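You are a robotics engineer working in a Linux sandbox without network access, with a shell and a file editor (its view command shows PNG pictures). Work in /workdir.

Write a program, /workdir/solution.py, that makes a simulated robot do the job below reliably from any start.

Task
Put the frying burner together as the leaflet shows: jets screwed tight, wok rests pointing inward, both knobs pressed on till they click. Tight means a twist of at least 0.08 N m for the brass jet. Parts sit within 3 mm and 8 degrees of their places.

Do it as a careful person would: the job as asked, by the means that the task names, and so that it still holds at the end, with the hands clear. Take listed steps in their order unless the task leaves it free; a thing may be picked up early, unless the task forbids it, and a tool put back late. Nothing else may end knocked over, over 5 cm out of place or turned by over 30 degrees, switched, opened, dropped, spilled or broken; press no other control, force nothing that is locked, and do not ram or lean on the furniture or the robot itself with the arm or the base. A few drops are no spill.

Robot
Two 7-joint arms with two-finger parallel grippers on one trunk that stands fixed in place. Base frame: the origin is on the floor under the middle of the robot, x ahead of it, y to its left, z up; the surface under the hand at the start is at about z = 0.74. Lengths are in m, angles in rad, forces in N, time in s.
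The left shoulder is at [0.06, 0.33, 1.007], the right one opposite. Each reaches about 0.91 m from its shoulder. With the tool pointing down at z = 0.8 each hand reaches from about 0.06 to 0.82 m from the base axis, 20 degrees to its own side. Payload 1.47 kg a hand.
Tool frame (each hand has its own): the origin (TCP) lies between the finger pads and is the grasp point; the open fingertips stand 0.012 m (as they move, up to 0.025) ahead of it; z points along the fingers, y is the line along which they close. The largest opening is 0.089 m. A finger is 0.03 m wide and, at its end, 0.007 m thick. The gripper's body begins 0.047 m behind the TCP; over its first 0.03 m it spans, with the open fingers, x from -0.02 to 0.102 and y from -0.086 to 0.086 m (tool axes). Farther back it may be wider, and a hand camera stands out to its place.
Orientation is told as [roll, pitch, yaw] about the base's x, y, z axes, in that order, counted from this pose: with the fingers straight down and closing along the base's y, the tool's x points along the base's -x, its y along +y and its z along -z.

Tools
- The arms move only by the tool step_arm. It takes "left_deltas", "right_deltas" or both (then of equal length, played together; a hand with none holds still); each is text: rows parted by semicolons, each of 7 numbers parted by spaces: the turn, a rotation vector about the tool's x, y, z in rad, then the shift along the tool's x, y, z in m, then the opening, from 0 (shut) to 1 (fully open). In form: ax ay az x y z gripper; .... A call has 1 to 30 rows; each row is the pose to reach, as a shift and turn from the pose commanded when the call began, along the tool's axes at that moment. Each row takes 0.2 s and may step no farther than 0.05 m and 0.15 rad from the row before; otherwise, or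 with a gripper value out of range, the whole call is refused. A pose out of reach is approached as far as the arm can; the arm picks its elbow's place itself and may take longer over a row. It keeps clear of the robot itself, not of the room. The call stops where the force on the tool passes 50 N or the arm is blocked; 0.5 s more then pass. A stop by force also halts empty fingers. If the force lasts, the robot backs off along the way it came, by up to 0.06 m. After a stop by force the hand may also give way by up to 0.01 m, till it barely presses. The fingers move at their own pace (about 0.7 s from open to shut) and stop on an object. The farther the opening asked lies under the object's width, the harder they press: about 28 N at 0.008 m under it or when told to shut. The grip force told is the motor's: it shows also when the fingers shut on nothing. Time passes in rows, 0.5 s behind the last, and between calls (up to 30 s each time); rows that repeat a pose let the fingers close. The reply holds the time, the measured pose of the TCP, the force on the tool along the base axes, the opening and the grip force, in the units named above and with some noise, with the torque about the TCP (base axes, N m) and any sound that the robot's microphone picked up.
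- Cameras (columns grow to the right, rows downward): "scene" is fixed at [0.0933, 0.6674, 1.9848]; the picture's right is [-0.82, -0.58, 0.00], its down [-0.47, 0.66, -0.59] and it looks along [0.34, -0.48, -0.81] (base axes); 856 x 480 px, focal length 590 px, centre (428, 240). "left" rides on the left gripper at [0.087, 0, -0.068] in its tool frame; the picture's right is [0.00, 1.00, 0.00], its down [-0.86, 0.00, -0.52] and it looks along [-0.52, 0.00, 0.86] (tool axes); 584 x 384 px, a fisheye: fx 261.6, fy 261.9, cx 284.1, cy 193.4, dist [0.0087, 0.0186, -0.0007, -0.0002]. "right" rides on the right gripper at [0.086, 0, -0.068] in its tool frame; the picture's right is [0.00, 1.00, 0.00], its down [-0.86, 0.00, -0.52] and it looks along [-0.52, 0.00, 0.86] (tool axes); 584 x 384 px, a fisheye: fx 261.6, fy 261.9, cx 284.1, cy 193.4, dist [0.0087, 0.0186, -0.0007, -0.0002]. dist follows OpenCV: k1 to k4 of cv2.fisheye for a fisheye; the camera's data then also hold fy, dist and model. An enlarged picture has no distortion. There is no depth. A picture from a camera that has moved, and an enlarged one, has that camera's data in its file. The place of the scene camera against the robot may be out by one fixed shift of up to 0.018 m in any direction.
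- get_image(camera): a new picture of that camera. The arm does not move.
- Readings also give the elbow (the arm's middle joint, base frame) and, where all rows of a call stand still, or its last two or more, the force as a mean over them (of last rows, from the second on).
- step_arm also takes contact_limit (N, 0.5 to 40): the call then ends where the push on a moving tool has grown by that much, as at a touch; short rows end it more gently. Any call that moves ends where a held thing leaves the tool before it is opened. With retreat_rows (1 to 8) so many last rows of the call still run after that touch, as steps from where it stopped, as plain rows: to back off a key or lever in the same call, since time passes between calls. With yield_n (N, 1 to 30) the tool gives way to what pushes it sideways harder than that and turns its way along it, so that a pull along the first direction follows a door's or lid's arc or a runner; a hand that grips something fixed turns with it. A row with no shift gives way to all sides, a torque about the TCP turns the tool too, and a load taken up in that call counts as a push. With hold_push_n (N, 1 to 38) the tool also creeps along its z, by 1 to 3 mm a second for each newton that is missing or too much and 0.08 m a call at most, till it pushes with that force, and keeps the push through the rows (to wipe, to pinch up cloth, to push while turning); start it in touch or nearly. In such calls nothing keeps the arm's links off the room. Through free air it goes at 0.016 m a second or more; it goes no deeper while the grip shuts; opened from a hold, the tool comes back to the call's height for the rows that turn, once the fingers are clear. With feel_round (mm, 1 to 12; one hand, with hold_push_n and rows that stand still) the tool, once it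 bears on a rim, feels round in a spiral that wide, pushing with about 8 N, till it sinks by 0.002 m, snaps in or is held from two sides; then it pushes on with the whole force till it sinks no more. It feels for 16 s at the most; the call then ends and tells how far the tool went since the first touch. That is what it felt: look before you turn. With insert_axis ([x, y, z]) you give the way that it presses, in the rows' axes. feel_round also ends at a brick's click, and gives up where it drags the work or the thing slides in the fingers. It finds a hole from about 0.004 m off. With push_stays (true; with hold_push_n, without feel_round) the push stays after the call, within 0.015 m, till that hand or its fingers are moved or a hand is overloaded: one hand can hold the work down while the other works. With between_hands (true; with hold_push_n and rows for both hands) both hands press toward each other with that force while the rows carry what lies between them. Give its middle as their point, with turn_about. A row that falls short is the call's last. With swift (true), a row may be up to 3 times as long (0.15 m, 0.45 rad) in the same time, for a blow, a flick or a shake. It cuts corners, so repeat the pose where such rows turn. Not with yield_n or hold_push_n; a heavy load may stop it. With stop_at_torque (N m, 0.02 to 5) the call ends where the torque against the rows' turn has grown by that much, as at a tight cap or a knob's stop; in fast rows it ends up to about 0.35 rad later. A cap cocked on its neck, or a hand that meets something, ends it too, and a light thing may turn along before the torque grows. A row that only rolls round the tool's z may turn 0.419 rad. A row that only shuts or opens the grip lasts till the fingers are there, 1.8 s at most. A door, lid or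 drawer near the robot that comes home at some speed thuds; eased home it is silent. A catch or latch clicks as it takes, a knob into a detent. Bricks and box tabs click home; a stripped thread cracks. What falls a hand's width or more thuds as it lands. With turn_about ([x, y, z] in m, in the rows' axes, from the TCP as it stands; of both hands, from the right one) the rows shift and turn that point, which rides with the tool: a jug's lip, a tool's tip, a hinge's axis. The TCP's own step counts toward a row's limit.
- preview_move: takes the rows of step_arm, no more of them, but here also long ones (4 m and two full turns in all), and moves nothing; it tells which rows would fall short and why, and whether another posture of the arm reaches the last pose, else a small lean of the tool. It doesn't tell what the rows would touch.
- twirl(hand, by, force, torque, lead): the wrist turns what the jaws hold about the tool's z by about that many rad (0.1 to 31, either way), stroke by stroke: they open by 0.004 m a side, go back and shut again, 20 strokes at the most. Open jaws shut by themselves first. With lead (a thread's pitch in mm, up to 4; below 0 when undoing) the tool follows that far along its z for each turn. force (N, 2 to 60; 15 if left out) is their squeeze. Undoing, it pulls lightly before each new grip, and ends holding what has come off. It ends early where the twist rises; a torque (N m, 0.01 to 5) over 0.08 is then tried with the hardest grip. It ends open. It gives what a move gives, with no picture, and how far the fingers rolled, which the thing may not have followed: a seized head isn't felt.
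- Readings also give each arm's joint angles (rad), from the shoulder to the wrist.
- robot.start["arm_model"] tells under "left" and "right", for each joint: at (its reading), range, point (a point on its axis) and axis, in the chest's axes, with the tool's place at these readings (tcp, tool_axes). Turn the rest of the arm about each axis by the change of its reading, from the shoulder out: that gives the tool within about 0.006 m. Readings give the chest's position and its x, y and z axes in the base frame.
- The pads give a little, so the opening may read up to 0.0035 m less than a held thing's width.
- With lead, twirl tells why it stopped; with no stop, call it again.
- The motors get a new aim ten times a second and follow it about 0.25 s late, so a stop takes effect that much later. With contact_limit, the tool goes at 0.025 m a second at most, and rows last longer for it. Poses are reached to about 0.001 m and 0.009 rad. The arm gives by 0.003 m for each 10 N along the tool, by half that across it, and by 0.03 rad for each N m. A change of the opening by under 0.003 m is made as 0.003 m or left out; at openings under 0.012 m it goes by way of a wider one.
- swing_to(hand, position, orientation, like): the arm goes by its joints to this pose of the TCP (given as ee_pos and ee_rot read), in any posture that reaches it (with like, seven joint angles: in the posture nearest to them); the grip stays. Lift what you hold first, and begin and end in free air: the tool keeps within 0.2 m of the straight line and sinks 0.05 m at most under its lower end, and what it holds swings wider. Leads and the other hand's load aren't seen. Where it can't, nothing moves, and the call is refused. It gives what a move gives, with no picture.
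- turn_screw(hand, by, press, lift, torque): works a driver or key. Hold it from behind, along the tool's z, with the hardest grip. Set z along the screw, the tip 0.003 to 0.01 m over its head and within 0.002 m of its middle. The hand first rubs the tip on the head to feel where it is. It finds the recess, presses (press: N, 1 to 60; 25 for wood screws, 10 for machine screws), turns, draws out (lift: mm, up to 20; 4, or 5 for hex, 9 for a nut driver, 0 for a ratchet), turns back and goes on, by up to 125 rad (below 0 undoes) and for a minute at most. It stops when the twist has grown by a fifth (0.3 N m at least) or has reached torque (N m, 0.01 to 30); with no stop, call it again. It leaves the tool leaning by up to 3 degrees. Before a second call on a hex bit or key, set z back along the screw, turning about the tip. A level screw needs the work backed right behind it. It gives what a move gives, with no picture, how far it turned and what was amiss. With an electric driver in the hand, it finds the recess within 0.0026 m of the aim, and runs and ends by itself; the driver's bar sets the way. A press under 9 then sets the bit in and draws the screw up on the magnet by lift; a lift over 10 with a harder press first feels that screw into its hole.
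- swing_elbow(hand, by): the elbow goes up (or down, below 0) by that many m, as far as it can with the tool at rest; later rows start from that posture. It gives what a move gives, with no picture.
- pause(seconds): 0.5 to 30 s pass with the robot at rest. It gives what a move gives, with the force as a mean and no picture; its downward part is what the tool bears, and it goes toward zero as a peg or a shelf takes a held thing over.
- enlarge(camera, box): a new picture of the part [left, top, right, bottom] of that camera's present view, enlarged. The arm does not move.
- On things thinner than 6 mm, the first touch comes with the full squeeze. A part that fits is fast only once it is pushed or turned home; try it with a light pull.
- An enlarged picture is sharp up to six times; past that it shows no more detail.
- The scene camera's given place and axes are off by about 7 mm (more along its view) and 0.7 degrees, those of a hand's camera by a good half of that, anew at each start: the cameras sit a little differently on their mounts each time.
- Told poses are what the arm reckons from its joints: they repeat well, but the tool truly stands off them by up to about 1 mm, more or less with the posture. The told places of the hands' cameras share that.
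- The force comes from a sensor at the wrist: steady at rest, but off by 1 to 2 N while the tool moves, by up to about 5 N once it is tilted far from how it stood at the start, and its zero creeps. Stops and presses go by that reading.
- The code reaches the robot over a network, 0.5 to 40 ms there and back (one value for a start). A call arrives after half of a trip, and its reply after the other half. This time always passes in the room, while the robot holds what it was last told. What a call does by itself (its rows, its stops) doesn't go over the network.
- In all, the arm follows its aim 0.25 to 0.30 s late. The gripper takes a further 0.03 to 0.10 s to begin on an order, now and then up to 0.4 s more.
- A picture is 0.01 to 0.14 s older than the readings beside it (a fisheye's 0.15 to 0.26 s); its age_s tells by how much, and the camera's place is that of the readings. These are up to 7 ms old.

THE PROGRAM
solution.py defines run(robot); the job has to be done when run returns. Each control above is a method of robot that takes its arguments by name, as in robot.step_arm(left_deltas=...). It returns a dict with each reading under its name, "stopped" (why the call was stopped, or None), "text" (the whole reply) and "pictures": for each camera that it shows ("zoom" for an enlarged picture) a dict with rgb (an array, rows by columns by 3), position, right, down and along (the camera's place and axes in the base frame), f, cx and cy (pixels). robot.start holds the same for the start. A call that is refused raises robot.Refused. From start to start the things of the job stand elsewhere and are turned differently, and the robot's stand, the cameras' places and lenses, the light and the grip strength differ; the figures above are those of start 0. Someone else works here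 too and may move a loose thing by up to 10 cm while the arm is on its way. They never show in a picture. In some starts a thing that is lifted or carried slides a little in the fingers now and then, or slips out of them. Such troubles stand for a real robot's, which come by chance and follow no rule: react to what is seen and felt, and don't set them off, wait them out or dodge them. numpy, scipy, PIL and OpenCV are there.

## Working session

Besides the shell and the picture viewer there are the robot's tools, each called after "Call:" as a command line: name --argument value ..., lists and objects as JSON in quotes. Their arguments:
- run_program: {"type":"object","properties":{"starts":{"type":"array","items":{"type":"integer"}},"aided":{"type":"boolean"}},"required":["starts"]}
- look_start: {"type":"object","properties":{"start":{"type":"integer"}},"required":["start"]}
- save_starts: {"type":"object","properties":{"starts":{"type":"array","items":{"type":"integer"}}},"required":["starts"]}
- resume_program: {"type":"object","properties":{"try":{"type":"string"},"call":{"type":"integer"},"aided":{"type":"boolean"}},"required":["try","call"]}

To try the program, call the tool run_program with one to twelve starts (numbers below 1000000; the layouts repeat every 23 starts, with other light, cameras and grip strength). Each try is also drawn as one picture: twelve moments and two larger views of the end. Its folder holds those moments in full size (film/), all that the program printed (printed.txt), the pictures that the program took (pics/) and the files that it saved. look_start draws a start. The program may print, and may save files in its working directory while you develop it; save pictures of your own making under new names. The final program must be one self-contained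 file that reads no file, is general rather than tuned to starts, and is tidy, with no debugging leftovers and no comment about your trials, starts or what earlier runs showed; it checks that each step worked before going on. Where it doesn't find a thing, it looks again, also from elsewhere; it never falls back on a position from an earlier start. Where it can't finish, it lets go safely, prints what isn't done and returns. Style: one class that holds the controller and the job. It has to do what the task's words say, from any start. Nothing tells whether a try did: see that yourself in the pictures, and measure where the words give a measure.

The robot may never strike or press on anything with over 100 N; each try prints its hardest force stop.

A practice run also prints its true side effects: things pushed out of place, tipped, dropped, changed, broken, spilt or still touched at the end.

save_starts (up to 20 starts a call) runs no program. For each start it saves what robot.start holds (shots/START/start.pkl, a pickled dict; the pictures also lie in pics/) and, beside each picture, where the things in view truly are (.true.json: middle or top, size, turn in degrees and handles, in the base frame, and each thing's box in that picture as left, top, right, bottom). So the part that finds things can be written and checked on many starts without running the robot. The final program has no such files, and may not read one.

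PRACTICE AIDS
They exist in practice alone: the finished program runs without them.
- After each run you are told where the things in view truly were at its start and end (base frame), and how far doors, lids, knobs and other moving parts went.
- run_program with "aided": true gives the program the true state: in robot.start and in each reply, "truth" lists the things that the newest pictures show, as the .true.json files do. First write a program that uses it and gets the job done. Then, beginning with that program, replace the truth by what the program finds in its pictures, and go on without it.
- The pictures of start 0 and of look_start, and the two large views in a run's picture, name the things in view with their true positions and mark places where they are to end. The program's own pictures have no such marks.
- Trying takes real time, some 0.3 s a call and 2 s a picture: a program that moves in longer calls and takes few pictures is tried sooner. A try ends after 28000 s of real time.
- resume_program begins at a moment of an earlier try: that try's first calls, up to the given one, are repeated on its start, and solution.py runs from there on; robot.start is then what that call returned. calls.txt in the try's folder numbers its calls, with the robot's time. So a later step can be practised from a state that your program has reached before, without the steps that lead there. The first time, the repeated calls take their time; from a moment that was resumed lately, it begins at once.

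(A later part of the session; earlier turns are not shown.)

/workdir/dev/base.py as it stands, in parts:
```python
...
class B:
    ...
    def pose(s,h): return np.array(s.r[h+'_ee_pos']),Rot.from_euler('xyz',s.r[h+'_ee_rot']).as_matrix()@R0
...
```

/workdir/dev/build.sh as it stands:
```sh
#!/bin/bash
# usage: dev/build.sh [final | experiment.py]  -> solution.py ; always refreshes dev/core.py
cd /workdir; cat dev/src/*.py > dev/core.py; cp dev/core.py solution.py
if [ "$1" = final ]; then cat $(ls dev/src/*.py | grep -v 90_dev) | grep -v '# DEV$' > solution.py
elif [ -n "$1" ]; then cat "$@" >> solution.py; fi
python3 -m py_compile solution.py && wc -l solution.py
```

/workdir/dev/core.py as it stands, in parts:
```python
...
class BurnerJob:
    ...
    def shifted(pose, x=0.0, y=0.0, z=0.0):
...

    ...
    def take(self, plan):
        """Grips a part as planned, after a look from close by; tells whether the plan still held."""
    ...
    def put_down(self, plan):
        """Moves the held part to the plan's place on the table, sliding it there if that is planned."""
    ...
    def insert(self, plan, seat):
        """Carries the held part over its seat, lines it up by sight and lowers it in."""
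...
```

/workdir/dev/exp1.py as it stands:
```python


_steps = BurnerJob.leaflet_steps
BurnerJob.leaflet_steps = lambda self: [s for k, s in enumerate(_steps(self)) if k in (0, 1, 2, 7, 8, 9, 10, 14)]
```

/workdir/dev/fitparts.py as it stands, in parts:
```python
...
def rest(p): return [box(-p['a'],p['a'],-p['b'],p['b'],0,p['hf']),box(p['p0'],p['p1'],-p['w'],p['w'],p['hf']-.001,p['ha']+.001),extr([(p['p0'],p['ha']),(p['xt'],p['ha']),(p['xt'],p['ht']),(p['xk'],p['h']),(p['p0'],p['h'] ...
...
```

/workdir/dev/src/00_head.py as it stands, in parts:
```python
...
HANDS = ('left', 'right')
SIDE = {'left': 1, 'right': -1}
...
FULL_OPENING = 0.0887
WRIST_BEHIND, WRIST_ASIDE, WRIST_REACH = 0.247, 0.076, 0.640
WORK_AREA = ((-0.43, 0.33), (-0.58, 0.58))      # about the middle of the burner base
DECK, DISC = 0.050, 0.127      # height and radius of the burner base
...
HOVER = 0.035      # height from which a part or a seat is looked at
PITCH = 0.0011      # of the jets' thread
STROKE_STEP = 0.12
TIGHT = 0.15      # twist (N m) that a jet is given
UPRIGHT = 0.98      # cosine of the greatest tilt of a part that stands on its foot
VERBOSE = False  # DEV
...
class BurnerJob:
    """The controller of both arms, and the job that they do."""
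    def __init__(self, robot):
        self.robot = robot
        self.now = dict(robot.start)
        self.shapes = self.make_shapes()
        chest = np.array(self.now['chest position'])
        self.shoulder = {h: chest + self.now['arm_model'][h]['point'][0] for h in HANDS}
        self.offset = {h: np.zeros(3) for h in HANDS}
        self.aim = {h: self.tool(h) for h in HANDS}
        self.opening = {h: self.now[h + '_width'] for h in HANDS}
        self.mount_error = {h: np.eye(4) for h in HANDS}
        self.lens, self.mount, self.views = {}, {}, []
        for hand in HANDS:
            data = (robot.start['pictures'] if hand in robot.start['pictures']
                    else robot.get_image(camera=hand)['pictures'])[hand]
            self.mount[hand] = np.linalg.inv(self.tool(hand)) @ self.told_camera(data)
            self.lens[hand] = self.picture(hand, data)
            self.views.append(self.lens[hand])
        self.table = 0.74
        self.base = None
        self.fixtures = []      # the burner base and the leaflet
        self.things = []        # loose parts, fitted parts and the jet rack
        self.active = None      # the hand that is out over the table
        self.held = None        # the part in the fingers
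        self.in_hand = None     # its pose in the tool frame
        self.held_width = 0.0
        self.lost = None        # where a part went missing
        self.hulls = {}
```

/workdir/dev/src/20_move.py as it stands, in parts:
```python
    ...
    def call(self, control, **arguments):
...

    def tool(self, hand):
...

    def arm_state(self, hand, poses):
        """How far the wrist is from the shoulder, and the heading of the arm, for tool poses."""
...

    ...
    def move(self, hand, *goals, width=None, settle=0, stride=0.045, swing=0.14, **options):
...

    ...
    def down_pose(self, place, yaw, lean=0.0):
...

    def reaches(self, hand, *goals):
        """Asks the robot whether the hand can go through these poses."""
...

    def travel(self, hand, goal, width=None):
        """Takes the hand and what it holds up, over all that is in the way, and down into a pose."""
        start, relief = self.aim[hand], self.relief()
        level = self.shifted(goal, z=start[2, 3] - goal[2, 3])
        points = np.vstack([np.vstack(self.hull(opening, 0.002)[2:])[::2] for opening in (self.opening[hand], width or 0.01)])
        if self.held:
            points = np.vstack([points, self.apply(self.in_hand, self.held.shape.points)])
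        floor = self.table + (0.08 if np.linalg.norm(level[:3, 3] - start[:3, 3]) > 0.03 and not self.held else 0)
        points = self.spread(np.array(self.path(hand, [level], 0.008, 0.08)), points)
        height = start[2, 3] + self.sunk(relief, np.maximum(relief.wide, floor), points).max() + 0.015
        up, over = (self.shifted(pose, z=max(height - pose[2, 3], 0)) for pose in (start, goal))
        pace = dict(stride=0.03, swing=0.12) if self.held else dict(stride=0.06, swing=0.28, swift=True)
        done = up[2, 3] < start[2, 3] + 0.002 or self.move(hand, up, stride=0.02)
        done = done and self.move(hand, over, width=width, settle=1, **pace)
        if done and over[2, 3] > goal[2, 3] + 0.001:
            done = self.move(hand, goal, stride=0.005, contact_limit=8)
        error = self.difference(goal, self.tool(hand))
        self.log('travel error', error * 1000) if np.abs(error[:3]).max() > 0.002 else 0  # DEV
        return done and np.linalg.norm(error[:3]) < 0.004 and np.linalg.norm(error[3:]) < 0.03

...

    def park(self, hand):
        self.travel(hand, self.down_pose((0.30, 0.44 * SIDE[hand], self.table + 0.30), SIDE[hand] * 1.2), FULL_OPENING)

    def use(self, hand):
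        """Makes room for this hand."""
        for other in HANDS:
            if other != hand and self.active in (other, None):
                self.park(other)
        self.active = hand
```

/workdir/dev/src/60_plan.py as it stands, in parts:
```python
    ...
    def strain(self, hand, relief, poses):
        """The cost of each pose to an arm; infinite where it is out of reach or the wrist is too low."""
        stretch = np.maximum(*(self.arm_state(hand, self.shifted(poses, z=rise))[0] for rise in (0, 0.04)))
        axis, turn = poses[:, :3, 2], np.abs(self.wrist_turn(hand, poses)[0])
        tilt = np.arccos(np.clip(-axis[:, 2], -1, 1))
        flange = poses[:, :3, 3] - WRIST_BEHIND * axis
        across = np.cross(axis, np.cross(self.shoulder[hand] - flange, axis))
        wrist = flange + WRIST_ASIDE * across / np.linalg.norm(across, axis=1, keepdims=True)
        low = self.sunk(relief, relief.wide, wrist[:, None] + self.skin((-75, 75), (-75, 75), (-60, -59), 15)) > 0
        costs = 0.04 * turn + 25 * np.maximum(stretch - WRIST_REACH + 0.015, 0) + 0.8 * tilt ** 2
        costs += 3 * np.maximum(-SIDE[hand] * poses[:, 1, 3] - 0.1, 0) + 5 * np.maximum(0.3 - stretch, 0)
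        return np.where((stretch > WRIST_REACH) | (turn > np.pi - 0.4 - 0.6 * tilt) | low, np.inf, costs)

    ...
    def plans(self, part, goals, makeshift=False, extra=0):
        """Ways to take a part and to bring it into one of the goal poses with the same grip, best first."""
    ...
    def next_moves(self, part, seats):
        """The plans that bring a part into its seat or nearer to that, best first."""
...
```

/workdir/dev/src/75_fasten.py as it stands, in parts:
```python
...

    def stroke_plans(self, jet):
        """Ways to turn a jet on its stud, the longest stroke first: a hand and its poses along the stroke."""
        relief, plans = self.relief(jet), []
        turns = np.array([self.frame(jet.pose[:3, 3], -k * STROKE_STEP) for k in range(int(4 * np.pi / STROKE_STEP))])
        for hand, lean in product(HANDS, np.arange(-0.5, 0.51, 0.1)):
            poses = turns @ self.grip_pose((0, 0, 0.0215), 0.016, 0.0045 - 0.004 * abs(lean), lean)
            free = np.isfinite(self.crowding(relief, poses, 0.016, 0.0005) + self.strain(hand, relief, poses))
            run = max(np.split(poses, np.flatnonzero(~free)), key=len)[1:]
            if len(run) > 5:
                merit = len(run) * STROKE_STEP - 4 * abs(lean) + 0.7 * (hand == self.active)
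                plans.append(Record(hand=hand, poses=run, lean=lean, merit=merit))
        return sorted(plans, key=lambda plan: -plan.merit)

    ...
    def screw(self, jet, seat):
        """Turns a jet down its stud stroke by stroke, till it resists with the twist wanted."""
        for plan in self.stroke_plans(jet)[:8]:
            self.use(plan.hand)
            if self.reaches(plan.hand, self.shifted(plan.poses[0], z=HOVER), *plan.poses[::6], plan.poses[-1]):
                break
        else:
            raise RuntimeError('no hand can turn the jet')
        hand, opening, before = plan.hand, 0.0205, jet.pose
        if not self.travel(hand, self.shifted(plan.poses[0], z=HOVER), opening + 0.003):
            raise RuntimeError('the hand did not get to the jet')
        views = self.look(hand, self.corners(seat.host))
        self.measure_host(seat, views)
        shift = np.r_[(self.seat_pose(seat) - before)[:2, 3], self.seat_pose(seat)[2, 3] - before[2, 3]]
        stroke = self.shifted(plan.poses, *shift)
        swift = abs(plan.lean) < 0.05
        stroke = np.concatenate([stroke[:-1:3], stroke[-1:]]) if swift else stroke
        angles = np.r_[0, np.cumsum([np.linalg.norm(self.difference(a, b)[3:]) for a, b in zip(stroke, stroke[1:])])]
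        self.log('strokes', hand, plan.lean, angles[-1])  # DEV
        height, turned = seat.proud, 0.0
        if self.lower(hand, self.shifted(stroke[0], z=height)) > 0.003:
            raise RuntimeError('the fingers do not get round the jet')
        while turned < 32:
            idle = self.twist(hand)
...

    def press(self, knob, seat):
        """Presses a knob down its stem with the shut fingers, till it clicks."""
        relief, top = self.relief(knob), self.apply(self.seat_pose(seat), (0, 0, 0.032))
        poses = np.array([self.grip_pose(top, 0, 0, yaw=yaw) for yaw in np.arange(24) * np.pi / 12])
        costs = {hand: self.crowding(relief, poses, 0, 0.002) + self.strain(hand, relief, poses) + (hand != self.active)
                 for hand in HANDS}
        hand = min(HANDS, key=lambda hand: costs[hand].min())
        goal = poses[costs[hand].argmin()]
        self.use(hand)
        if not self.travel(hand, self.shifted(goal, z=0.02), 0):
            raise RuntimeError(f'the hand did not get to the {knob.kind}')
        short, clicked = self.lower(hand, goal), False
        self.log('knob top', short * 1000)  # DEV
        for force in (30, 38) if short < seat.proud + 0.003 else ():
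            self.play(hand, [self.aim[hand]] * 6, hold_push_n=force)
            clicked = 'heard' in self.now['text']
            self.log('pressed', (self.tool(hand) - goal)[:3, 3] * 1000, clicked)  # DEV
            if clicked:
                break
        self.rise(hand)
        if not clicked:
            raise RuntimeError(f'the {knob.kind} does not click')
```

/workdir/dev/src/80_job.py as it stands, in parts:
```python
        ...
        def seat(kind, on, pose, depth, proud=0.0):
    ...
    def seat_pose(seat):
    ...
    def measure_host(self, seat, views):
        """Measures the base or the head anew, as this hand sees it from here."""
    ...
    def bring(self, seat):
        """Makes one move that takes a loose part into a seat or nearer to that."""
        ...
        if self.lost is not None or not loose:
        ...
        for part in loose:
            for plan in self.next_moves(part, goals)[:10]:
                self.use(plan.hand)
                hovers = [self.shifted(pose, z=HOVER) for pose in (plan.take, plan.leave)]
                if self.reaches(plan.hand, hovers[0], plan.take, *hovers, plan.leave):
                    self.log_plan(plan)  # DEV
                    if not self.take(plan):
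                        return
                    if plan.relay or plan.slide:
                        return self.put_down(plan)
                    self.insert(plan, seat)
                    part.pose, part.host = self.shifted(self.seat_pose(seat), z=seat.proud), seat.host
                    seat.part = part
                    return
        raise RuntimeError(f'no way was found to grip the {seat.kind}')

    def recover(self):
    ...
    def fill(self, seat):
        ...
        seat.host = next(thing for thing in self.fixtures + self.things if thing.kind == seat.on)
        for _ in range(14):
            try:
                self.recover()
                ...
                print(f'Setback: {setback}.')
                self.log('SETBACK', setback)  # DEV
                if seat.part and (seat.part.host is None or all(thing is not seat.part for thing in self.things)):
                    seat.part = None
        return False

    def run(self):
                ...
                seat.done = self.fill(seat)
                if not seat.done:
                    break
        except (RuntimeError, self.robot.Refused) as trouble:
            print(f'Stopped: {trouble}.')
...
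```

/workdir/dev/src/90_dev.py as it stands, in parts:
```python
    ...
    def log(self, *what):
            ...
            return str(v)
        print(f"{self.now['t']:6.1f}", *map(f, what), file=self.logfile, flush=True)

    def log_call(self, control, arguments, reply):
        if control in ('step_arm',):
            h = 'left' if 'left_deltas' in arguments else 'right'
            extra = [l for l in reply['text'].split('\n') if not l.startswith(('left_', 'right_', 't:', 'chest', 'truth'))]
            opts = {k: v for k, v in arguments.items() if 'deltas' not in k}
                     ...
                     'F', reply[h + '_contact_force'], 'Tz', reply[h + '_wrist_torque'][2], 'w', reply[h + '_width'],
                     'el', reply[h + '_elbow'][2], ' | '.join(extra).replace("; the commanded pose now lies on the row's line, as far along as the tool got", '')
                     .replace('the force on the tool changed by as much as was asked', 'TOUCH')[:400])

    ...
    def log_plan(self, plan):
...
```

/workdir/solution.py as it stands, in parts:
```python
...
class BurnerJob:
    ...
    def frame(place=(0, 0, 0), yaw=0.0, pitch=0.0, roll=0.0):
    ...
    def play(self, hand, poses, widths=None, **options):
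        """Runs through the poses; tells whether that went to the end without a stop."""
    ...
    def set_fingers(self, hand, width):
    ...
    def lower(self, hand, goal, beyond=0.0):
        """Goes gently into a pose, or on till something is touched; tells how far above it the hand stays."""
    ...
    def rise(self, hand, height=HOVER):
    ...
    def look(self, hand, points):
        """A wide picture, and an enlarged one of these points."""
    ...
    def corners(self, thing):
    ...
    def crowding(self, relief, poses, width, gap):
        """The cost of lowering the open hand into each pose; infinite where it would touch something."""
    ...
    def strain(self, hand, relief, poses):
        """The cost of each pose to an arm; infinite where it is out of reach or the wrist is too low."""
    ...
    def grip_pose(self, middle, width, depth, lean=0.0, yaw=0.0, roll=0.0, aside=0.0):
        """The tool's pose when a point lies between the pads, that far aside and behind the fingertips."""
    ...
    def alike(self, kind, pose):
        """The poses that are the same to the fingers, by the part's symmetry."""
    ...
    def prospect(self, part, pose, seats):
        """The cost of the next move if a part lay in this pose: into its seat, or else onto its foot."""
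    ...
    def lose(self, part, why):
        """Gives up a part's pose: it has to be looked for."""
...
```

```bash
cd /workdir; python3 - <<'EOF'
import re
def sub(f,a,b,n=1):
    s=open(f).read(); assert a in s,(f,a); open(f,'w').write(s.replace(a,b,n))
f='dev/src/20_move.py'
sub(f,'''    def travel(self, hand, goal, width=None):''','''    def raise_elbow(self, hand):
        """Keeps the elbow above the line to the wrist, where the joints have most room."""
        heading = self.arm_state(hand, self.tool(hand))[1]
        x, y, _ = self.now[hand + '_elbow'] - self.shoulder[hand]
        if abs(y * np.cos(heading) - x * np.sin(heading)) > 0.05:
            self.call('swing_elbow', hand=hand, by=0.3)
            self.aim[hand] = self.tool(hand)

    def travel(self, hand, goal, width=None):''')
sub(f,'''        done = done and self.move(hand, over, width=width, settle=1, **pace)
''','''        self.raise_elbow(hand)
        done = done and self.move(hand, over, width=width, settle=1, **pace)
        self.raise_elbow(hand)
''')
sub(f,'''    def park(self, hand):
        self.travel(hand, self.down_pose((0.30, 0.44 * SIDE[hand], self.table + 0.30), SIDE[hand] * 1.2), FULL_OPENING)
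''','''    def park(self, hand):
        """Takes a hand out of the way, and its arm into the usual posture."""
        place, yaw = [0.30, 0.44 * SIDE[hand], self.table + 0.30], SIDE[hand] * 1.2
        if self.active:
            self.travel(hand, self.down_pose(place, yaw), FULL_OPENING)
        if not self.active or abs(self.now[hand + '_joint angles'][2]) > 1.2:
            self.call('swing_to', hand=hand, position=place, orientation=[0, 0, yaw], like=POSTURE)
            self.aim[hand] = self.tool(hand)
''')
sub(f,'''        for other in HANDS:
            if other != hand and self.active in (other, None):
                self.park(other)
''','''        for other in HANDS:
            if self.active is None or self.active == other != hand:
                self.park(other)
''')
f='dev/src/00_head.py'
sub(f,'''WORK_AREA =''','''POSTURE = [-0.43, -0.6, 0, 2.2, 0, 1.5, -2.4]      # joint angles of a parked arm
WORK_AREA =''')
sub(f,'''        self.hulls = {}
''','''        self.attempt = []       # the hand and the poses of the move under way
        self.shunned = []       # those of the moves that have failed
        self.hulls = {}
''')
f='dev/src/60_plan.py'
sub(f,'''        return np.where((stretch > WRIST_REACH)''','''        for pose in (pose for user, pose in self.shunned if user == hand):
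            close = np.linalg.norm(poses[:, :3, 3] - pose[:3, 3], axis=1) < 0.03
            costs += close & ((poses[:, :3, :3] * pose[:3, :3]).sum((1, 2)) > 2.85)
        return np.where((stretch > WRIST_REACH)''')
f='dev/src/80_job.py'
sub(f,'''            for plan in self.next_moves(part, goals)[:10]:
                self.use(plan.hand)
                hovers = [self.shifted(pose, z=HOVER) for pose in (plan.take, plan.leave)]
                if self.reaches(plan.hand, hovers[0], plan.take, *hovers, plan.leave):
                    self.log_plan(plan)  # DEV
                    if not self.take(plan):
                        return
                    if plan.relay or plan.slide:
                        return self.put_down(plan)
                    self.insert(plan, seat)
                    part.pose, part.host = self.shifted(self.seat_pose(seat), z=seat.proud), seat.host
                    seat.part = part
                    return
        raise RuntimeError(f'no way was found to grip the {seat.kind}')
''','''            plans = self.next_moves(part, goals)
            if plans:
                break
        else:
            raise RuntimeError(f'no way was found to grip the {seat.kind}')
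        plan = plans[0]
        self.log_plan(plan)  # DEV
        self.attempt = [(plan.hand, plan.take), (plan.hand, plan.leave)]
        self.use(plan.hand)
        if not self.take(plan):
            return
        if plan.relay or plan.slide:
            return self.put_down(plan)
        self.insert(plan, seat)
        part.pose, part.host, seat.part = self.shifted(self.seat_pose(seat), z=seat.proud), seat.host, part
''')
sub(f,'''                self.log('SETBACK', setback)  # DEV
''','''                self.log('SETBACK', setback)  # DEV
                self.shunned, self.attempt = self.shunned + self.attempt, []
''')
f='dev/src/75_fasten.py'
sub(f,'''            self.use(plan.hand)
            if self.reaches(plan.hand, self.shifted(plan.poses[0], z=HOVER), *plan.poses[::6], plan.poses[-1]):
                break
        else:
            raise RuntimeError('no hand can turn the jet')
        hand, opening, before = plan.hand, 0.0205, jet.pose
        if not self.travel(hand, self.shifted(plan.poses[0], z=HOVER), opening + 0.003):
            raise RuntimeError('the hand did not get to the jet')
''','''            hand, opening, before = plan.hand, 0.0205, jet.pose
            self.use(hand)
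            if (self.travel(hand, self.shifted(plan.poses[0], z=HOVER), opening + 0.003)
                    and self.reaches(hand, *plan.poses[::6], plan.poses[-1])):
                break
        else:
            raise RuntimeError('no hand can turn the jet')
''')
f='dev/src/90_dev.py'
sub(f,"""not l.startswith(('left_', 'right_', 't:', 'chest', 'truth'))]""","""not l.startswith(('left_', 'right_', 't:', 'chest', 'truth')) and 'allow a turn' not in l]""")
sub(f,"""'el', reply[h + '_elbow'][2],""","""'j3', reply[h + '_joint angles'][2],""")
EOF
dev/build.sh dev/exp1.py; grep -n "allow a turn" -r runs/011_start4/log.txt | head -2 | cut -c1-600
```

```text
1531 solution.py
1:   2.6    . l 8 {'swift': True} [300.0 440.3 1039.1] F [-0.2, 0.0, -0.5] Tz 0 w 0.0887 el 1.246 left joints allow a turn about the tool's z of: [2.269, -6.283]
2:   4.0    . r 4 {'swift': True} [399.4 -250.4 979.7] F [-0.3, -0.2, -0.1] Tz 0 w 0.0887 el 1.24 right joints allow a turn about the tool's z of: [5.585, -1.745]
```

Call:
run_program --starts '[4]' --aided true

```text
start 4: the program ran to its end; ended at 12214 s after 10836 calls; force stops 0; side effects: none; picture: runs/014_start4/film.png
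truly, at the start (base frame, m): fibre seal middle [0.332, -0.124, 0.744], turned -113.0 degrees; burner head middle [0.7, 0.11, 0.766], turned 49.0 degrees; flame spreader middle [0.365, 0.003, 0.755], turned 29.0 degrees; wind shield middle [0.673, 0.309, 0.76], turned 152.0 degrees; wok rest middle [0.666, -0.521, 0.781], turned 87.0 degrees; wok rest middle [0.555, -0.474, 0.781], turned -148.0 degrees; wok rest middle [0.427, -0.327, 0.781], turned 84.0 degrees; wok rest middle [0.679, -0.306, 0.781], turned 27.0 degrees; brass jet middle [0.69, -0.399, 0.755], turned -65.0 degrees; brass jet middle [0.754, -0.425, 0.755], turned -177.0 degrees; brass jet middle [0.643, -0.245, 0.755], turned 157.0 degrees; brass jet middle [0.51, 0.016, 0.755], turned 149.0 degrees; brass jet middle [0.377, -0.336, 0.755], turned -60.0 degrees; brass jet middle [0.702, -0.256, 0.755], turned -80.0 degrees; red valve knob middle [0.635, -0.399, 0.756], turned 131.0 degrees; black valve knob middle [0.504, 0.155, 0.756], turned -16.0 degrees
truly, at the end (base frame, m): burner head middle [0.665, -0.07, 0.824], turned 29.0 degrees; flame spreader middle [0.365, 0.003, 0.755], turned 29.0 degrees; wind shield middle [0.673, 0.309, 0.76], turned 152.0 degrees; wok rest middle [0.666, -0.521, 0.781], turned 87.0 degrees; wok rest middle [0.555, -0.474, 0.781], turned -148.0 degrees; wok rest middle [0.427, -0.327, 0.781], turned 84.0 degrees; wok rest middle [0.679, -0.306, 0.781], turned 27.0 degrees; brass jet middle [0.7, -0.051, 0.828], turned -30.0 degrees; brass jet middle [0.754, -0.425, 0.755], turned -177.0 degrees; brass jet middle [0.643, -0.245, 0.755], turned 157.0 degrees; brass jet middle [0.51, 0.016, 0.755], turned 149.0 degrees; brass jet middle [0.377, -0.336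, 0.755], turned -60.0 degrees; brass jet middle [0.702, -0.256, 0.755], turned -80.0 degrees; red valve knob middle [0.635, -0.399, 0.756], turned 131.0 degrees; black valve knob middle [0.504, 0.155, 0.756], turned -16.0 degrees; jet rack middle [0.53, -0.325, 0.748], turned -90.0 degrees
Setback: the jet does not get tight.
Setback: the jet does not get tight.
Setback: the jet does not get tight.
Setback: the jet does not get tight.
Setback: the jet does not get tight.
Setback: the jet does not get tight.
Setback: the jet does not get tight.
Setback: the jet does not get tight.
Setback: the jet does not get tight.
Setback: the jet does not get tight.
Setback: the jet does not get tight.
Setback: the jet does not get tight.
Setback: the jet does not get tight.
Not done: jet, jet, spreader, shield, rest, red knob.
```

```bash
cd /workdir; grep -n "strokes" runs/014_start4/log.txt | head -2; awk '/strokes/{f=1} f{print; n++} n>45{exit}' runs/014_start4/log.txt | cut -c1-250; grep " stroke " runs/014_start4/log.txt | head -30 | cut -c1-100
```

```text
118: 223.7 strokes right -1.11e-16 5.28
405: 621.0 strokes right -1.11e-16 5.28
 223.7 strokes right -1.11e-16 5.28
 226.5    . r 9 {'contact_limit': 5} [701.4 -49.4 857.3] F [-0.3, 0.1, -0.1] Tz 0 w 0.0228 j3 0.525 
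 228.7    . r 2  [701.2 -49.5 857.5] F [-1.2, -0.7, -0.2] Tz -0.01 w 0.016 j3 0.525 
 232.2    . r 15 {'swift': np.True_, 'stop_at_torque': 0.12} [701.5 -49.2 856.5] F [-1.7, -0.5, -0.4] Tz 0 w 0.016 j3 -0.3 
 233.3 stroke 5.28 0.01 [-0.8, -0.7, -0.4] 0.016
 234.2    . r 2  [701.5 -49.1 856.6] F [-0.1, 0.2, -0.3] Tz 0.01 w 0.0207 j3 -0.3 
 237.5    . r 13 {'swift': np.True_} [701.6 -49.6 857.4] F [-0.5, -0.4, -0.3] Tz 0 w 0.0207 j3 0.354 
 238.9    . r 4 {'swift': np.True_} [701.7 -49.2 856.5] F [-0.2, 0.5, -0.3] Tz 0 w 0.0207 j3 0.506 
 241.1    . r 2  [701.7 -49.6 856.7] F [-1.0, -0.5, -0.4] Tz 0 w 0.016 j3 0.504 
 244.7    . r 15 {'swift': np.True_, 'stop_at_torque': 0.12} [701.4 -49.0 855.7] F [-0.2, -0.5, -0.3] Tz 0 w 0.016 j3 -0.274 
 245.7 stroke 5.28 -0.01 [0.1, -0.5, -0.3] 0.016
 246.9    . r 2  [701.4 -48.9 855.7] F [-0.2, 0.0, -0.3] Tz 0 w 0.0207 j3 -0.272 
 250.1    . r 13 {'swift': np.True_} [700.9 -49.1 855.6] F [-0.2, 0.4, 0.0] Tz 0.01 w 0.0207 j3 0.375 
 251.4    . r 4 {'swift': np.True_} [701.9 -48.6 855.9] F [0.0, 0.0, -0.6] Tz 0 w 0.0207 j3 0.522 
 253.6    . r 2  [701.9 -49.3 855.8] F [-1.3, -1.4, -0.3] Tz 0.01 w 0.016 j3 0.522 
 257.2    . r 15 {'swift': np.True_, 'stop_at_torque': 0.12} [702.0 -49.2 854.9] F [0.0, 0.1, 1.7] Tz -0.01 w 0.016 j3 -0.309 
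 258.2 stroke 5.28 -0.01 [0.7, 0.1, 2.2] 0.016
 259.4    . r 2  [701.1 -49.2 854.2] F [-0.3, 0.3, -0.4] Tz 0.01 w 0.0204 j3 -0.309 
 262.6    . r 13 {'swift': np.True_} [701.3 -49.9 854.5] F [-0.2, -0.2, -0.6] Tz 0 w 0.0204 j3 0.353 
 264.0    . r 4 {'swift': np.True_} [701.5 -49.3 855.1] F [-0.3, 0.1, -0.3] Tz 0 w 0.0204 j3 0.504 
 266.4    . r 2  [701.3 -49.5 855.1] F [-1.2, -0.9, -0.3] Tz 0 w 0.0156 j3 0.503 
 268.9    . r 15 {'swift': np.True_, 'stop_at_torque': 0.12} [699.2 -46.4 854.6] F [0.4, 4.3, -0.4] Tz -0.12 w 0.016 j3 0.068 stopped in row 11 (right hand): the torque grew by the amount asked; the commanded pose is now the measured one
 269.9 stroke 3.24 -0.11 [0.3, 4.1, -0.4] 0.016
 271.1    . r 2  [700.8 -49.6 854.6] F [0.0, 0.3, 0.2] Tz 0 w 0.0207 j3 0.065 
 273.9    . r 11 {'swift': np.True_} [701.0 -49.5 854.4] F [-0.4, -0.1, -0.4] Tz 0 w 0.0207 j3 0.525 
 276.1    . r 2  [701.1 -49.4 854.5] F [0.7, 0.9, -0.3] Tz 0.01 w 0.016 j3 0.524 
 277.1    . r 15 {'swift': np.True_, 'stop_at_torque': 0.12} [701.2 -48.6 854.3] F [-0.1, 4.1, -0.3] Tz -0.11 w 0.016 j3 0.485 stopped in row 3 (right hand): the torque grew by the amount asked; the commanded pose is now the measured one
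 278.1 stroke 0.36 -0.11 [-0.1, 3.9, -0.2] 0.016
 279.3    . r 2  [702.6 -51.9 854.2] F [-0.4, -0.1, -0.1] Tz 0 w 0.0207 j3 0.485 
 280.4    . r 3 {'swift': np.True_} [701.1 -49.4 854.6] F [-0.4, 0.1, -0.3] Tz 0 w 0.0207 j3 0.511 
 282.6    . r 2  [701.3 -49.0 854.6] F [-0.2, 0.2, -0.3] Tz 0.01 w 0.016 j3 0.511 
 283.6    . r 15 {'swift': np.True_, 'stop_at_torque': 0.12} [701.3 -48.7 854.4] F [-0.9, 3.9, -0.6] Tz -0.1 w 0.0156 j3 0.482 stopped in row 3 (right hand): the torque grew by the amount asked; the commanded pose is now the measured one
 284.6 stroke 0 -0.12 [-0.5, 3.7, -0.6] 0.016
 285.8    . r 2  [703.0 -51.6 854.3] F [-0.4, 0.2, -0.3] Tz 0.01 w 0.0207 j3 0.482 
 286.8    . r 2 {'swift': np.True_} [701.0 -48.7 854.7] F [-0.6, 0.3, -0.3] Tz 0 w 0.0207 j3 0.506 
 289.0    . r 2  [701.1 -48.7 854.6] F [-0.5, 0.4, -0.4] Tz 0.01 w 0.016 j3 0.506 
 289.9    . r 15 {'swift': np.True_, 'stop_at_torque': 0.12} [700.0 -48.0 854.4] F [-2.4, 3.0, 0.1] Tz -0.09 w 0.016 j3 0.473 stopped in row 3 (right hand): the torque grew by the amount asked; the commanded pose is now the measured one
 290.9 stroke 0.36 -0.11 [-2.2, 3.0, 0.1] 0.016
 292.1    . r 2  [702.1 -51.2 854.6] F [-0.3, 0.1, 0.1] Tz 0.01 w 0.0204 j3 0.471 
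 293.3    . r 3 {'swift': np.True_} [701.2 -49.0 854.7] F [-0.4, 0.3, -0.3] Tz 0 w 0.0204 j3 0.501 
 295.5    . r 2  [701.4 -48.8 854.7] F [0.8, 1.4, -0.3] Tz 0 w 0.0156 j3 0.499 
 296.4    . r 15 {'swift': np.True_, 'stop_at_torque': 0.12} [700.7 -47.7 854.7] F [-2.6, 3.0, 0.4] Tz -0.1 w 0.016 j3 0.466 stopped in row 3 (right hand): the torque grew by the amount asked; the commanded pose is now the measured one
 297.5 stroke 0.36 -0.12 [-2.3, 2.9, 0.5] 0.016
 298.6    . r 2  [701.9 -51.0 854.5] F [-0.4, 0.0, -0.5] Tz 0 w 0.0204 j3 0.466 
 299.8    . r 3 {'swift': np.True_} [702.2 -49.4 854.7] F [-0.5, 0.4, -0.2] Tz 0 w 0.0204 j3 0.489 
 302.0    . r 2  [702.4 -48.5 855.3] F [1.3, 2.1, -0.3] Tz -0.03 w 0.016 j3 0.489 
 233.3 stroke 5.28 0.01 [-0.8, -0.7, -0.4] 0.016
 245.7 stroke 5.28 -0.01 [0.1, -0.5, -0.3] 0.016
 258.2 stroke 5.28 -0.01 [0.7, 0.1, 2.2] 0.016
 269.9 stroke 3.24 -0.11 [0.3, 4.1, -0.4] 0.016
 278.1 stroke 0.36 -0.11 [-0.1, 3.9, -0.2] 0.016
 284.6 stroke 0 -0.12 [-0.5, 3.7, -0.6] 0.016
 290.9 stroke 0.36 -0.11 [-2.2, 3.0, 0.1] 0.016
 297.5 stroke 0.36 -0.12 [-2.3, 2.9, 0.5] 0.016
 304.1 stroke 0.36 -0.12 [-3.4, 2.2, 0.9] 0.016
 310.6 stroke 0.36 -0.11 [-1.5, 3.2, 0.4] 0.016
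 317.1 stroke 0 -0.14 [-1.2, 3.6, -0.3] 0.016
 323.5 stroke 0.36 -0.14 [-1.6, 3.4, -0.5] 0.016
 330.1 stroke 0 -0.13 [-2.5, 3.0, -0.2] 0.016
 336.4 stroke 0 -0.14 [-2.5, 3.2, -0.2] 0.016
 342.7 stroke 0.36 -0.11 [-4.7, 1.9, 0.8] 0.016
 349.8 stroke 0.36 -0.13 [-0.6, 4.3, 0.2] 0.016
 356.7 stroke 0 -0.14 [-1.5, 3.1, -0.1] 0.016
 363.2 stroke 0 -0.09 [-4.0, 1.6, -0.2] 0.016
 369.6 stroke 0.36 -0.11 [-2.0, 2.4, -0.1] 0.016
 376.2 stroke 0.36 -0.12 [-1.3, 3.3, 0.2] 0.016
 382.8 stroke 0.36 -0.13 [-2.3, 3.6, 0.1] 0.016
 389.3 stroke 0 -0.13 [-1.0, 4.0, -0.3] 0.016
 396.0 stroke 0.36 -0.13 [-2.3, 3.1, -0.3] 0.016
 402.6 stroke 0.36 -0.12 [-3.5, 2.7, -0.3] 0.016
 409.2 stroke 0.36 -0.15 [-3.0, 3.2, 0.0] 0.016
 415.8 stroke 0.36 -0.14 [-3.3, 3.2, 0.6] 0.016
 423.1 stroke 0.36 -0.09 [-2.7, 3.9, 0.1] 0.016
 430.1 stroke 0.36 -0.13 [-1.9, 3.1, -0.4] 0.016
 436.7 stroke 0.36 -0.15 [-3.1, 3.6, 0.0] 0.016
 443.6 stroke 0.36 -0.05 [-3.4, 2.5, 0.7] 0.016
```

```bash
cd /workdir; grep -c heard runs/014_start4/log.txt; grep -i -m5 "heard\|crack\|slid" runs/014_start4/log.txt | cut -c1-250; grep -v "   \. " runs/014_start4/log.txt | awk '{print} /strokes/{exit}' | cut -c1-170 | tail -42; grep " stroke " runs/014_start4/log.txt | awk '{print $4}' | sort -n | awk '{a[NR]=$1} END{print a[1],a[int(NR*.05)],a[int(NR/2)],a[int(NR*.95)],a[NR]}'; grep "seated" runs/014_start4/log.txt | tail -3; ls -la --time-style=full-iso runs/014_start4/fits | sed -n '4p;20p'
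```

```text
0
  99.2 things 17 rack 0.60 0.532 -0.324 0.740; head 0.59 0.701 0.111 0.740; shield 0.76 0.674 0.310 0.740; seal 0.89 0.333 -0.123 0.740; red knob 0.78 0.636 -0.398 0.740;
  99.2 ==== seat seal
  99.2 plan seal right   0.3596 tilts 0 0 w 0.05 gaps 0.005 0.005 [333.3 -123.2 764.6] [666.2 -68.9 814.6]
 127.2   fit001 seal 0.90 moved -0.6 -0.3 0.0 0.0 0.0 -0.0 true-est -1 -0 0 tilt 0
 130.9   fit002 seal 0.85 moved 0.2 0.1 0.0 0.0 0.0 -0.7 true-est -1 -1 0 tilt 0
 132.5 gripped seal 0.0503 27.8 0.3374
 133.5   fit003 seal 0.86 moved -0.1 -0.5 0.0 0.0 0.0 0.0 true-est -1 -1 0 tilt 0
 140.4   fit004 seal* 0.82 moved 0.1 0.5 -0.3 0.1 0.3 -0.0 true-est -0 -0 -0 tilt 0
 140.4   fit005 base 0.61 moved -0.0 -0.2 0.0 0.0 0.0 0.0 
 143.9 lowered seal -0.7039 [0.59 0.13]
 147.4   fit006 base 0.58 moved 0.2 0.0 0.0 0.0 0.0 -0.0 
 147.4   fit007 seal 0.86 moved 0.4 0.3 -0.4 0.2 0.2 0.0 true-est -1 -0 0 tilt 0
 147.4 seated seal 0.8596 [0.39 0.26 -0.37] 0.2267
 147.4 ==== seat head
 147.4 plan head left   0.6689 tilts 10 10 w 0.032 gaps 0.005 0.005 [699.1 113.3 783.6] [665.0 -66.7 841.6]
 160.3   fit008 head 0.76 moved -0.2 -0.3 0.0 0.0 0.0 0.0 true-est -1 -1 0 tilt 0
 165.6   fit009 head 0.65 moved 0.2 -0.1 0.0 0.0 0.0 -0.0 true-est -1 -1 0 tilt 0
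 167.0 gripped head 0.0316 28.1 -0.4532
 168.0   fit010 head 0.68 moved -0.1 0.6 0.0 0.0 0.0 0.1 true-est -1 -1 0 tilt 0
 174.2   fit011 head* 0.64 moved -0.2 0.2 0.6 0.1 0.0 -0.1 true-est -1 -0 -0 tilt 1
 174.2   fit012 base 0.68 moved -0.2 -0.1 0.0 0.0 0.0 0.1 
 177.8 lowered head 0.2472 [0.16 -0.45]
 182.6   fit013 base 0.68 moved 0.1 -0.1 0.0 0.0 0.0 -0.0 
 182.6   fit014 head 0.74 moved 0.2 -0.3 0.2 0.3 0.0 -0.1 true-est -1 -0 -0 tilt 0
 182.6 seated head 0.7447 [0.22 -0.27 0.22] 0.2817
 182.6 ==== seat jet
 182.6 plan jet right   0.3083 tilts 5 5 w 0.016 gaps 0.005 0.005 [689.1 -398.7 781.7] [699.6 -50.7 854.0]
 191.7 travel error [1.1 1.6 2.9 5.0 5.0 -6.0]
 197.7   fit015 jet 0.79 moved -0.6 -0.1 0.0 0.0 0.0 13.7 true-est -0 -0 -1 tilt 0
 197.7   fit016 red knob 0.68 moved -0.5 -0.3 0.0 0.0 0.0 -0.0 true-est -1 -1 0 tilt 0
 197.7   fit017 jet 0.57 moved 0.3 0.3 0.0 0.0 0.0 -1.0 true-est -1 -1 -1 tilt 0
 202.0   fit018 jet 0.67 moved 0.7 -0.0 0.0 0.0 0.0 0.2 true-est -1 -0 -1 tilt 0
 203.4 gripped jet 0.016 27.7 0.245
 204.4   fit019 jet 0.65 moved -0.6 -0.0 0.0 0.0 0.0 1.7 true-est -0 -0 0 tilt 0
 211.5   fit020 jet* 0.67 moved 0.3 -0.2 -1.1 0.0 0.0 -0.8 true-est -1 0 -1 tilt 1
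 211.5   fit021 head 0.61 moved -0.0 -0.1 0.0 0.0 -0.0 -0.1 true-est -1 -0 -0 tilt 0
 215.2 lowered jet 3.664 [0.20 0.16]
 218.7   fit022 head 0.59 moved 0.2 0.3 0.0 0.0 0.0 -0.1 true-est -1 -1 -0 tilt 0
 218.7   fit023 jet 0.72 moved -0.1 0.0 0.3 -0.0 -0.5 28.5 true-est -1 -0 -0 tilt 0
 218.7 seated jet 0.7156 [-0.1 0.0 3.6] 0.5225
 223.7   fit024 head 0.65 moved 0.1 0.2 0.0 -0.0 -0.0 0.2 true-est -1 -1 -0 tilt 0
 223.7 strokes right -1.11e-16 5.28
-0.18 -0.16 -0.14 -0.09 0.01
9562.6 seated jet 0.7264 [0.30 0.09 -0.66] 0.6344
10427.8 seated jet 0.7224 [0.08 0.08 0.01] 0.2277
11385.5 seated jet 0.7302 [0.05 0.19 -0.01] 0.1613
-rw-r--r-- 1 agent agent 59750 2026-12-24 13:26:56.776722117 +0000 001.jpg
-rw-r--r-- 1 agent agent 49219 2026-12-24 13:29:25.638455648 +0000 017.jpg
```

```bash
cd /workdir; python3 - <<'EOF'
def sub(f,a,b,n=1):
    s=open(f).read(); assert a in s,(f,a); open(f,'w').write(s.replace(a,b,n))
f='dev/src/75_fasten.py'
s=open(f).read()
i,k=s.index('    def stroke_plans'),s.index('    def press')
s=s[:i]+'''    def swept(self, axis, grip, angles, heights=0.0):
        """The tool's poses as it turns clockwise round an upright axis, raised by some heights."""
        return np.array([self.frame(axis + (0, 0, height), -angle) @ grip
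                         for angle, height in zip(*np.broadcast_arrays(angles, heights))])

    def stroke_plans(self, jet):
        """Ways to turn a jet on its stud, the longest stroke first."""
        relief, plans, angles = self.relief(jet), [], np.arange(0, 4 * np.pi, STROKE_STEP)
        for hand, lean in product(HANDS, np.arange(-5, 6) / 10):
            grip = self.grip_pose((0, 0, 0.0215), 0.016, 0.0045 - 0.004 * abs(lean), lean)
            poses = self.swept(jet.pose[:3, 3], grip, angles)
            free = np.isfinite(self.crowding(relief, poses, 0.016, 0.0005) + self.strain(hand, relief, poses))
            run = max(np.split(angles, np.flatnonzero(~free)), key=len)[1:]
            if len(run) > 6:
                span = run[-1] - run[0]
                plans.append(Record(hand=hand, grip=self.frame(yaw=-run[0]) @ grip, span=span, swift=not lean,
                                    merit=span - 4 * abs(lean) + 0.7 * (hand == self.active)))
        return sorted(plans, key=lambda plan: -plan.merit)

    def twist(self, hand):
        """The torque on the tool about the vertical, at rest."""
        return self.call('pause', seconds=0.5)[hand + '_wrist_torque'][2]

    def reach_round(self, jet, seat):
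        """Brings open fingers round a jet on its stud; gives the plan for the strokes."""
        for plan in self.stroke_plans(jet)[:6]:
            self.use(plan.hand)
            stroke = self.swept(jet.pose[:3, 3], plan.grip, np.linspace(0, plan.span, 9))
            if (self.travel(plan.hand, self.shifted(stroke[0], z=HOVER), JET_OPENING + 0.003)
                    and self.reaches(plan.hand, *stroke)):
                self.measure_host(seat, self.look(plan.hand, self.corners(seat.host)))
                start = self.swept(self.seat_pose(seat)[:3, 3], plan.grip, [0], seat.proud)[0]
                self.move(plan.hand, self.shifted(start, z=0.018), stride=0.006, contact_limit=5)
                if self.lower(plan.hand, start) < 0.003:
                    self.log('strokes', plan.hand, plan.swift, plan.span)  # DEV
                    return plan
                self.rise(plan.hand)
        raise RuntimeError('no hand gets round the jet to turn it')

    def screw(self, jet, seat):
        """Turns a jet down its stud in quick strokes till it resists, then slowly till it is tight."""
        plan = self.reach_round(jet, seat)
        hand, axis = plan.hand, self.seat_pose(seat)[:3, 3]
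        quick = np.linspace(0, plan.span, int(plan.span / (STROKE_STEP * (3 if plan.swift else 1))) + 2)
        turned, slow_strokes, idle = 0.0, 0, self.twist(hand)
        for _ in range(int(26 / plan.span) + 6):
            if abs(self.set_fingers(hand, 0) - 0.016) > 0.004:
                self.set_fingers(hand, JET_OPENING)
                self.rise(hand)
                self.lose(jet, 'is not on its stud')
            angles = np.arange(0, 0.6, 0.025) if slow_strokes else quick
            heights = np.maximum(seat.proud - (turned + angles) * PITCH / (2 * np.pi), 0)
            stroke = self.swept(axis, plan.grip, angles, heights - 0.0005)
            swift = plan.swift and not slow_strokes
            free = self.play(hand, list(stroke[1:]), swift=swift, stop_at_torque=TIGHT if slow_strokes else 0.06)
            reached = np.argmax((stroke[:, :3, :3] * self.tool(hand)[:3, :3]).sum((1, 2)))
            twist = self.twist(hand) - idle if slow_strokes else 0
            self.log('stroke', angles[reached], free, twist, self.now[hand + '_contact_force'])  # DEV
            self.probe_slip(hand, axis, plan, angles[reached], idle) if twist >= TIGHT_ENOUGH else 0  # DEV
            self.set_fingers(hand, JET_OPENING)
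            if twist >= TIGHT_ENOUGH:
                return self.rise(hand)
            turned, slow_strokes = turned + angles[reached], 2 if not free else max(slow_strokes - 1, 0)
            back = list(self.swept(axis, plan.grip, quick[quick <= angles[reached]][::-1], heights[reached]))
            self.play(hand, back + back[-1:], swift=plan.swift)
        self.rise(hand)
        raise RuntimeError('the jet does not get tight')

'''+s[k:]
open(f,'w').write(s)
f='dev/src/00_head.py'
sub(f,'''TIGHT = 0.15      # twist (N m) that a jet is given
''','''JET_OPENING = 0.0205      # of the fingers as they go back between two strokes
TIGHT, TIGHT_ENOUGH = 0.14, 0.105      # twist (N m) that a jet is given, and that it has to bear
''')
f='dev/src/90_dev.py'
sub(f,'''    def log_call(self, control, arguments, reply):
''','''    LIMIT = 22 * 60

    def probe_slip(self, hand, axis, plan, a, idle):
        pass

    def log_call(self, control, arguments, reply):
        import time
        if self.logfile and time.time() - BurnerJob.t0 > self.LIMIT:
            self.log('WATCHDOG')
            raise SystemError('watchdog')
''')
sub(f,'''        print(f"{self.now['t']:6.1f}", ''','''        print(f"{self.now['t']:6.1f}", *([f'(real {time.time() - BurnerJob.t0:.0f})'] if what[0] == '==== seat' else []), ''')
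f='dev/src/80_job.py'
sub(f,'''        for _ in range(14):
            try:''','''        for _ in range(ROUNDS):
            try:''')
sub(f,'''                if not seat.done:
                    break
''','''                if not seat.done and seat.kind not in ('seal', 'head'):  # DEV
                    continue  # DEV
                if not seat.done:
                    break
''')
sub('dev/src/00_head.py','''UPRIGHT =''','''ROUNDS = 10      # moves, searches and setbacks allowed for one part
UPRIGHT =''')
EOF
cat > dev/exp1.py <<'EOF'


_steps = BurnerJob.leaflet_steps
BurnerJob.leaflet_steps = lambda self: [s for k, s in enumerate(_steps(self)) if k in (0, 1, 2, 8, 9, 10, 14)]
_prospect = BurnerJob.prospect
_bring = BurnerJob.bring
def bring(self, seat):
    """worst part first"""
    if not hasattr(seat, 'culled'):
        seat.culled = True
        loose = [t for t in self.things if t.kind == seat.kind and t.host is None]
        if len(loose) > 1:
            goals = self.alike(seat.kind, self.seat_pose(seat))
            loose.sort(key=lambda part: self.prospect(part, part.pose, goals) + 20 * (part.pose[2, 2] < UPRIGHT))
            for t in loose[:-1]:
                t.host = self.fixtures[1]
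    return _bring(self, seat)
BurnerJob.bring = bring
def probe_slip(self, hand, axis, plan, a, idle):
    out = []
    for k in range(1, 5):
        self.play(hand, list(self.swept(axis, plan.grip, [a + .05 * k] * 3, -0.0005)))
        out.append(round(self.now[hand + '_wrist_torque'][2] - idle, 2))
    self.log('slip probe', out, self.now[hand + '_finger_force'])
BurnerJob.probe_slip = probe_slip
EOF
dev/build.sh dev/exp1.py; python3 -m pyflakes solution.py 2>/dev/null | head
```

```text
1572 solution.py
```

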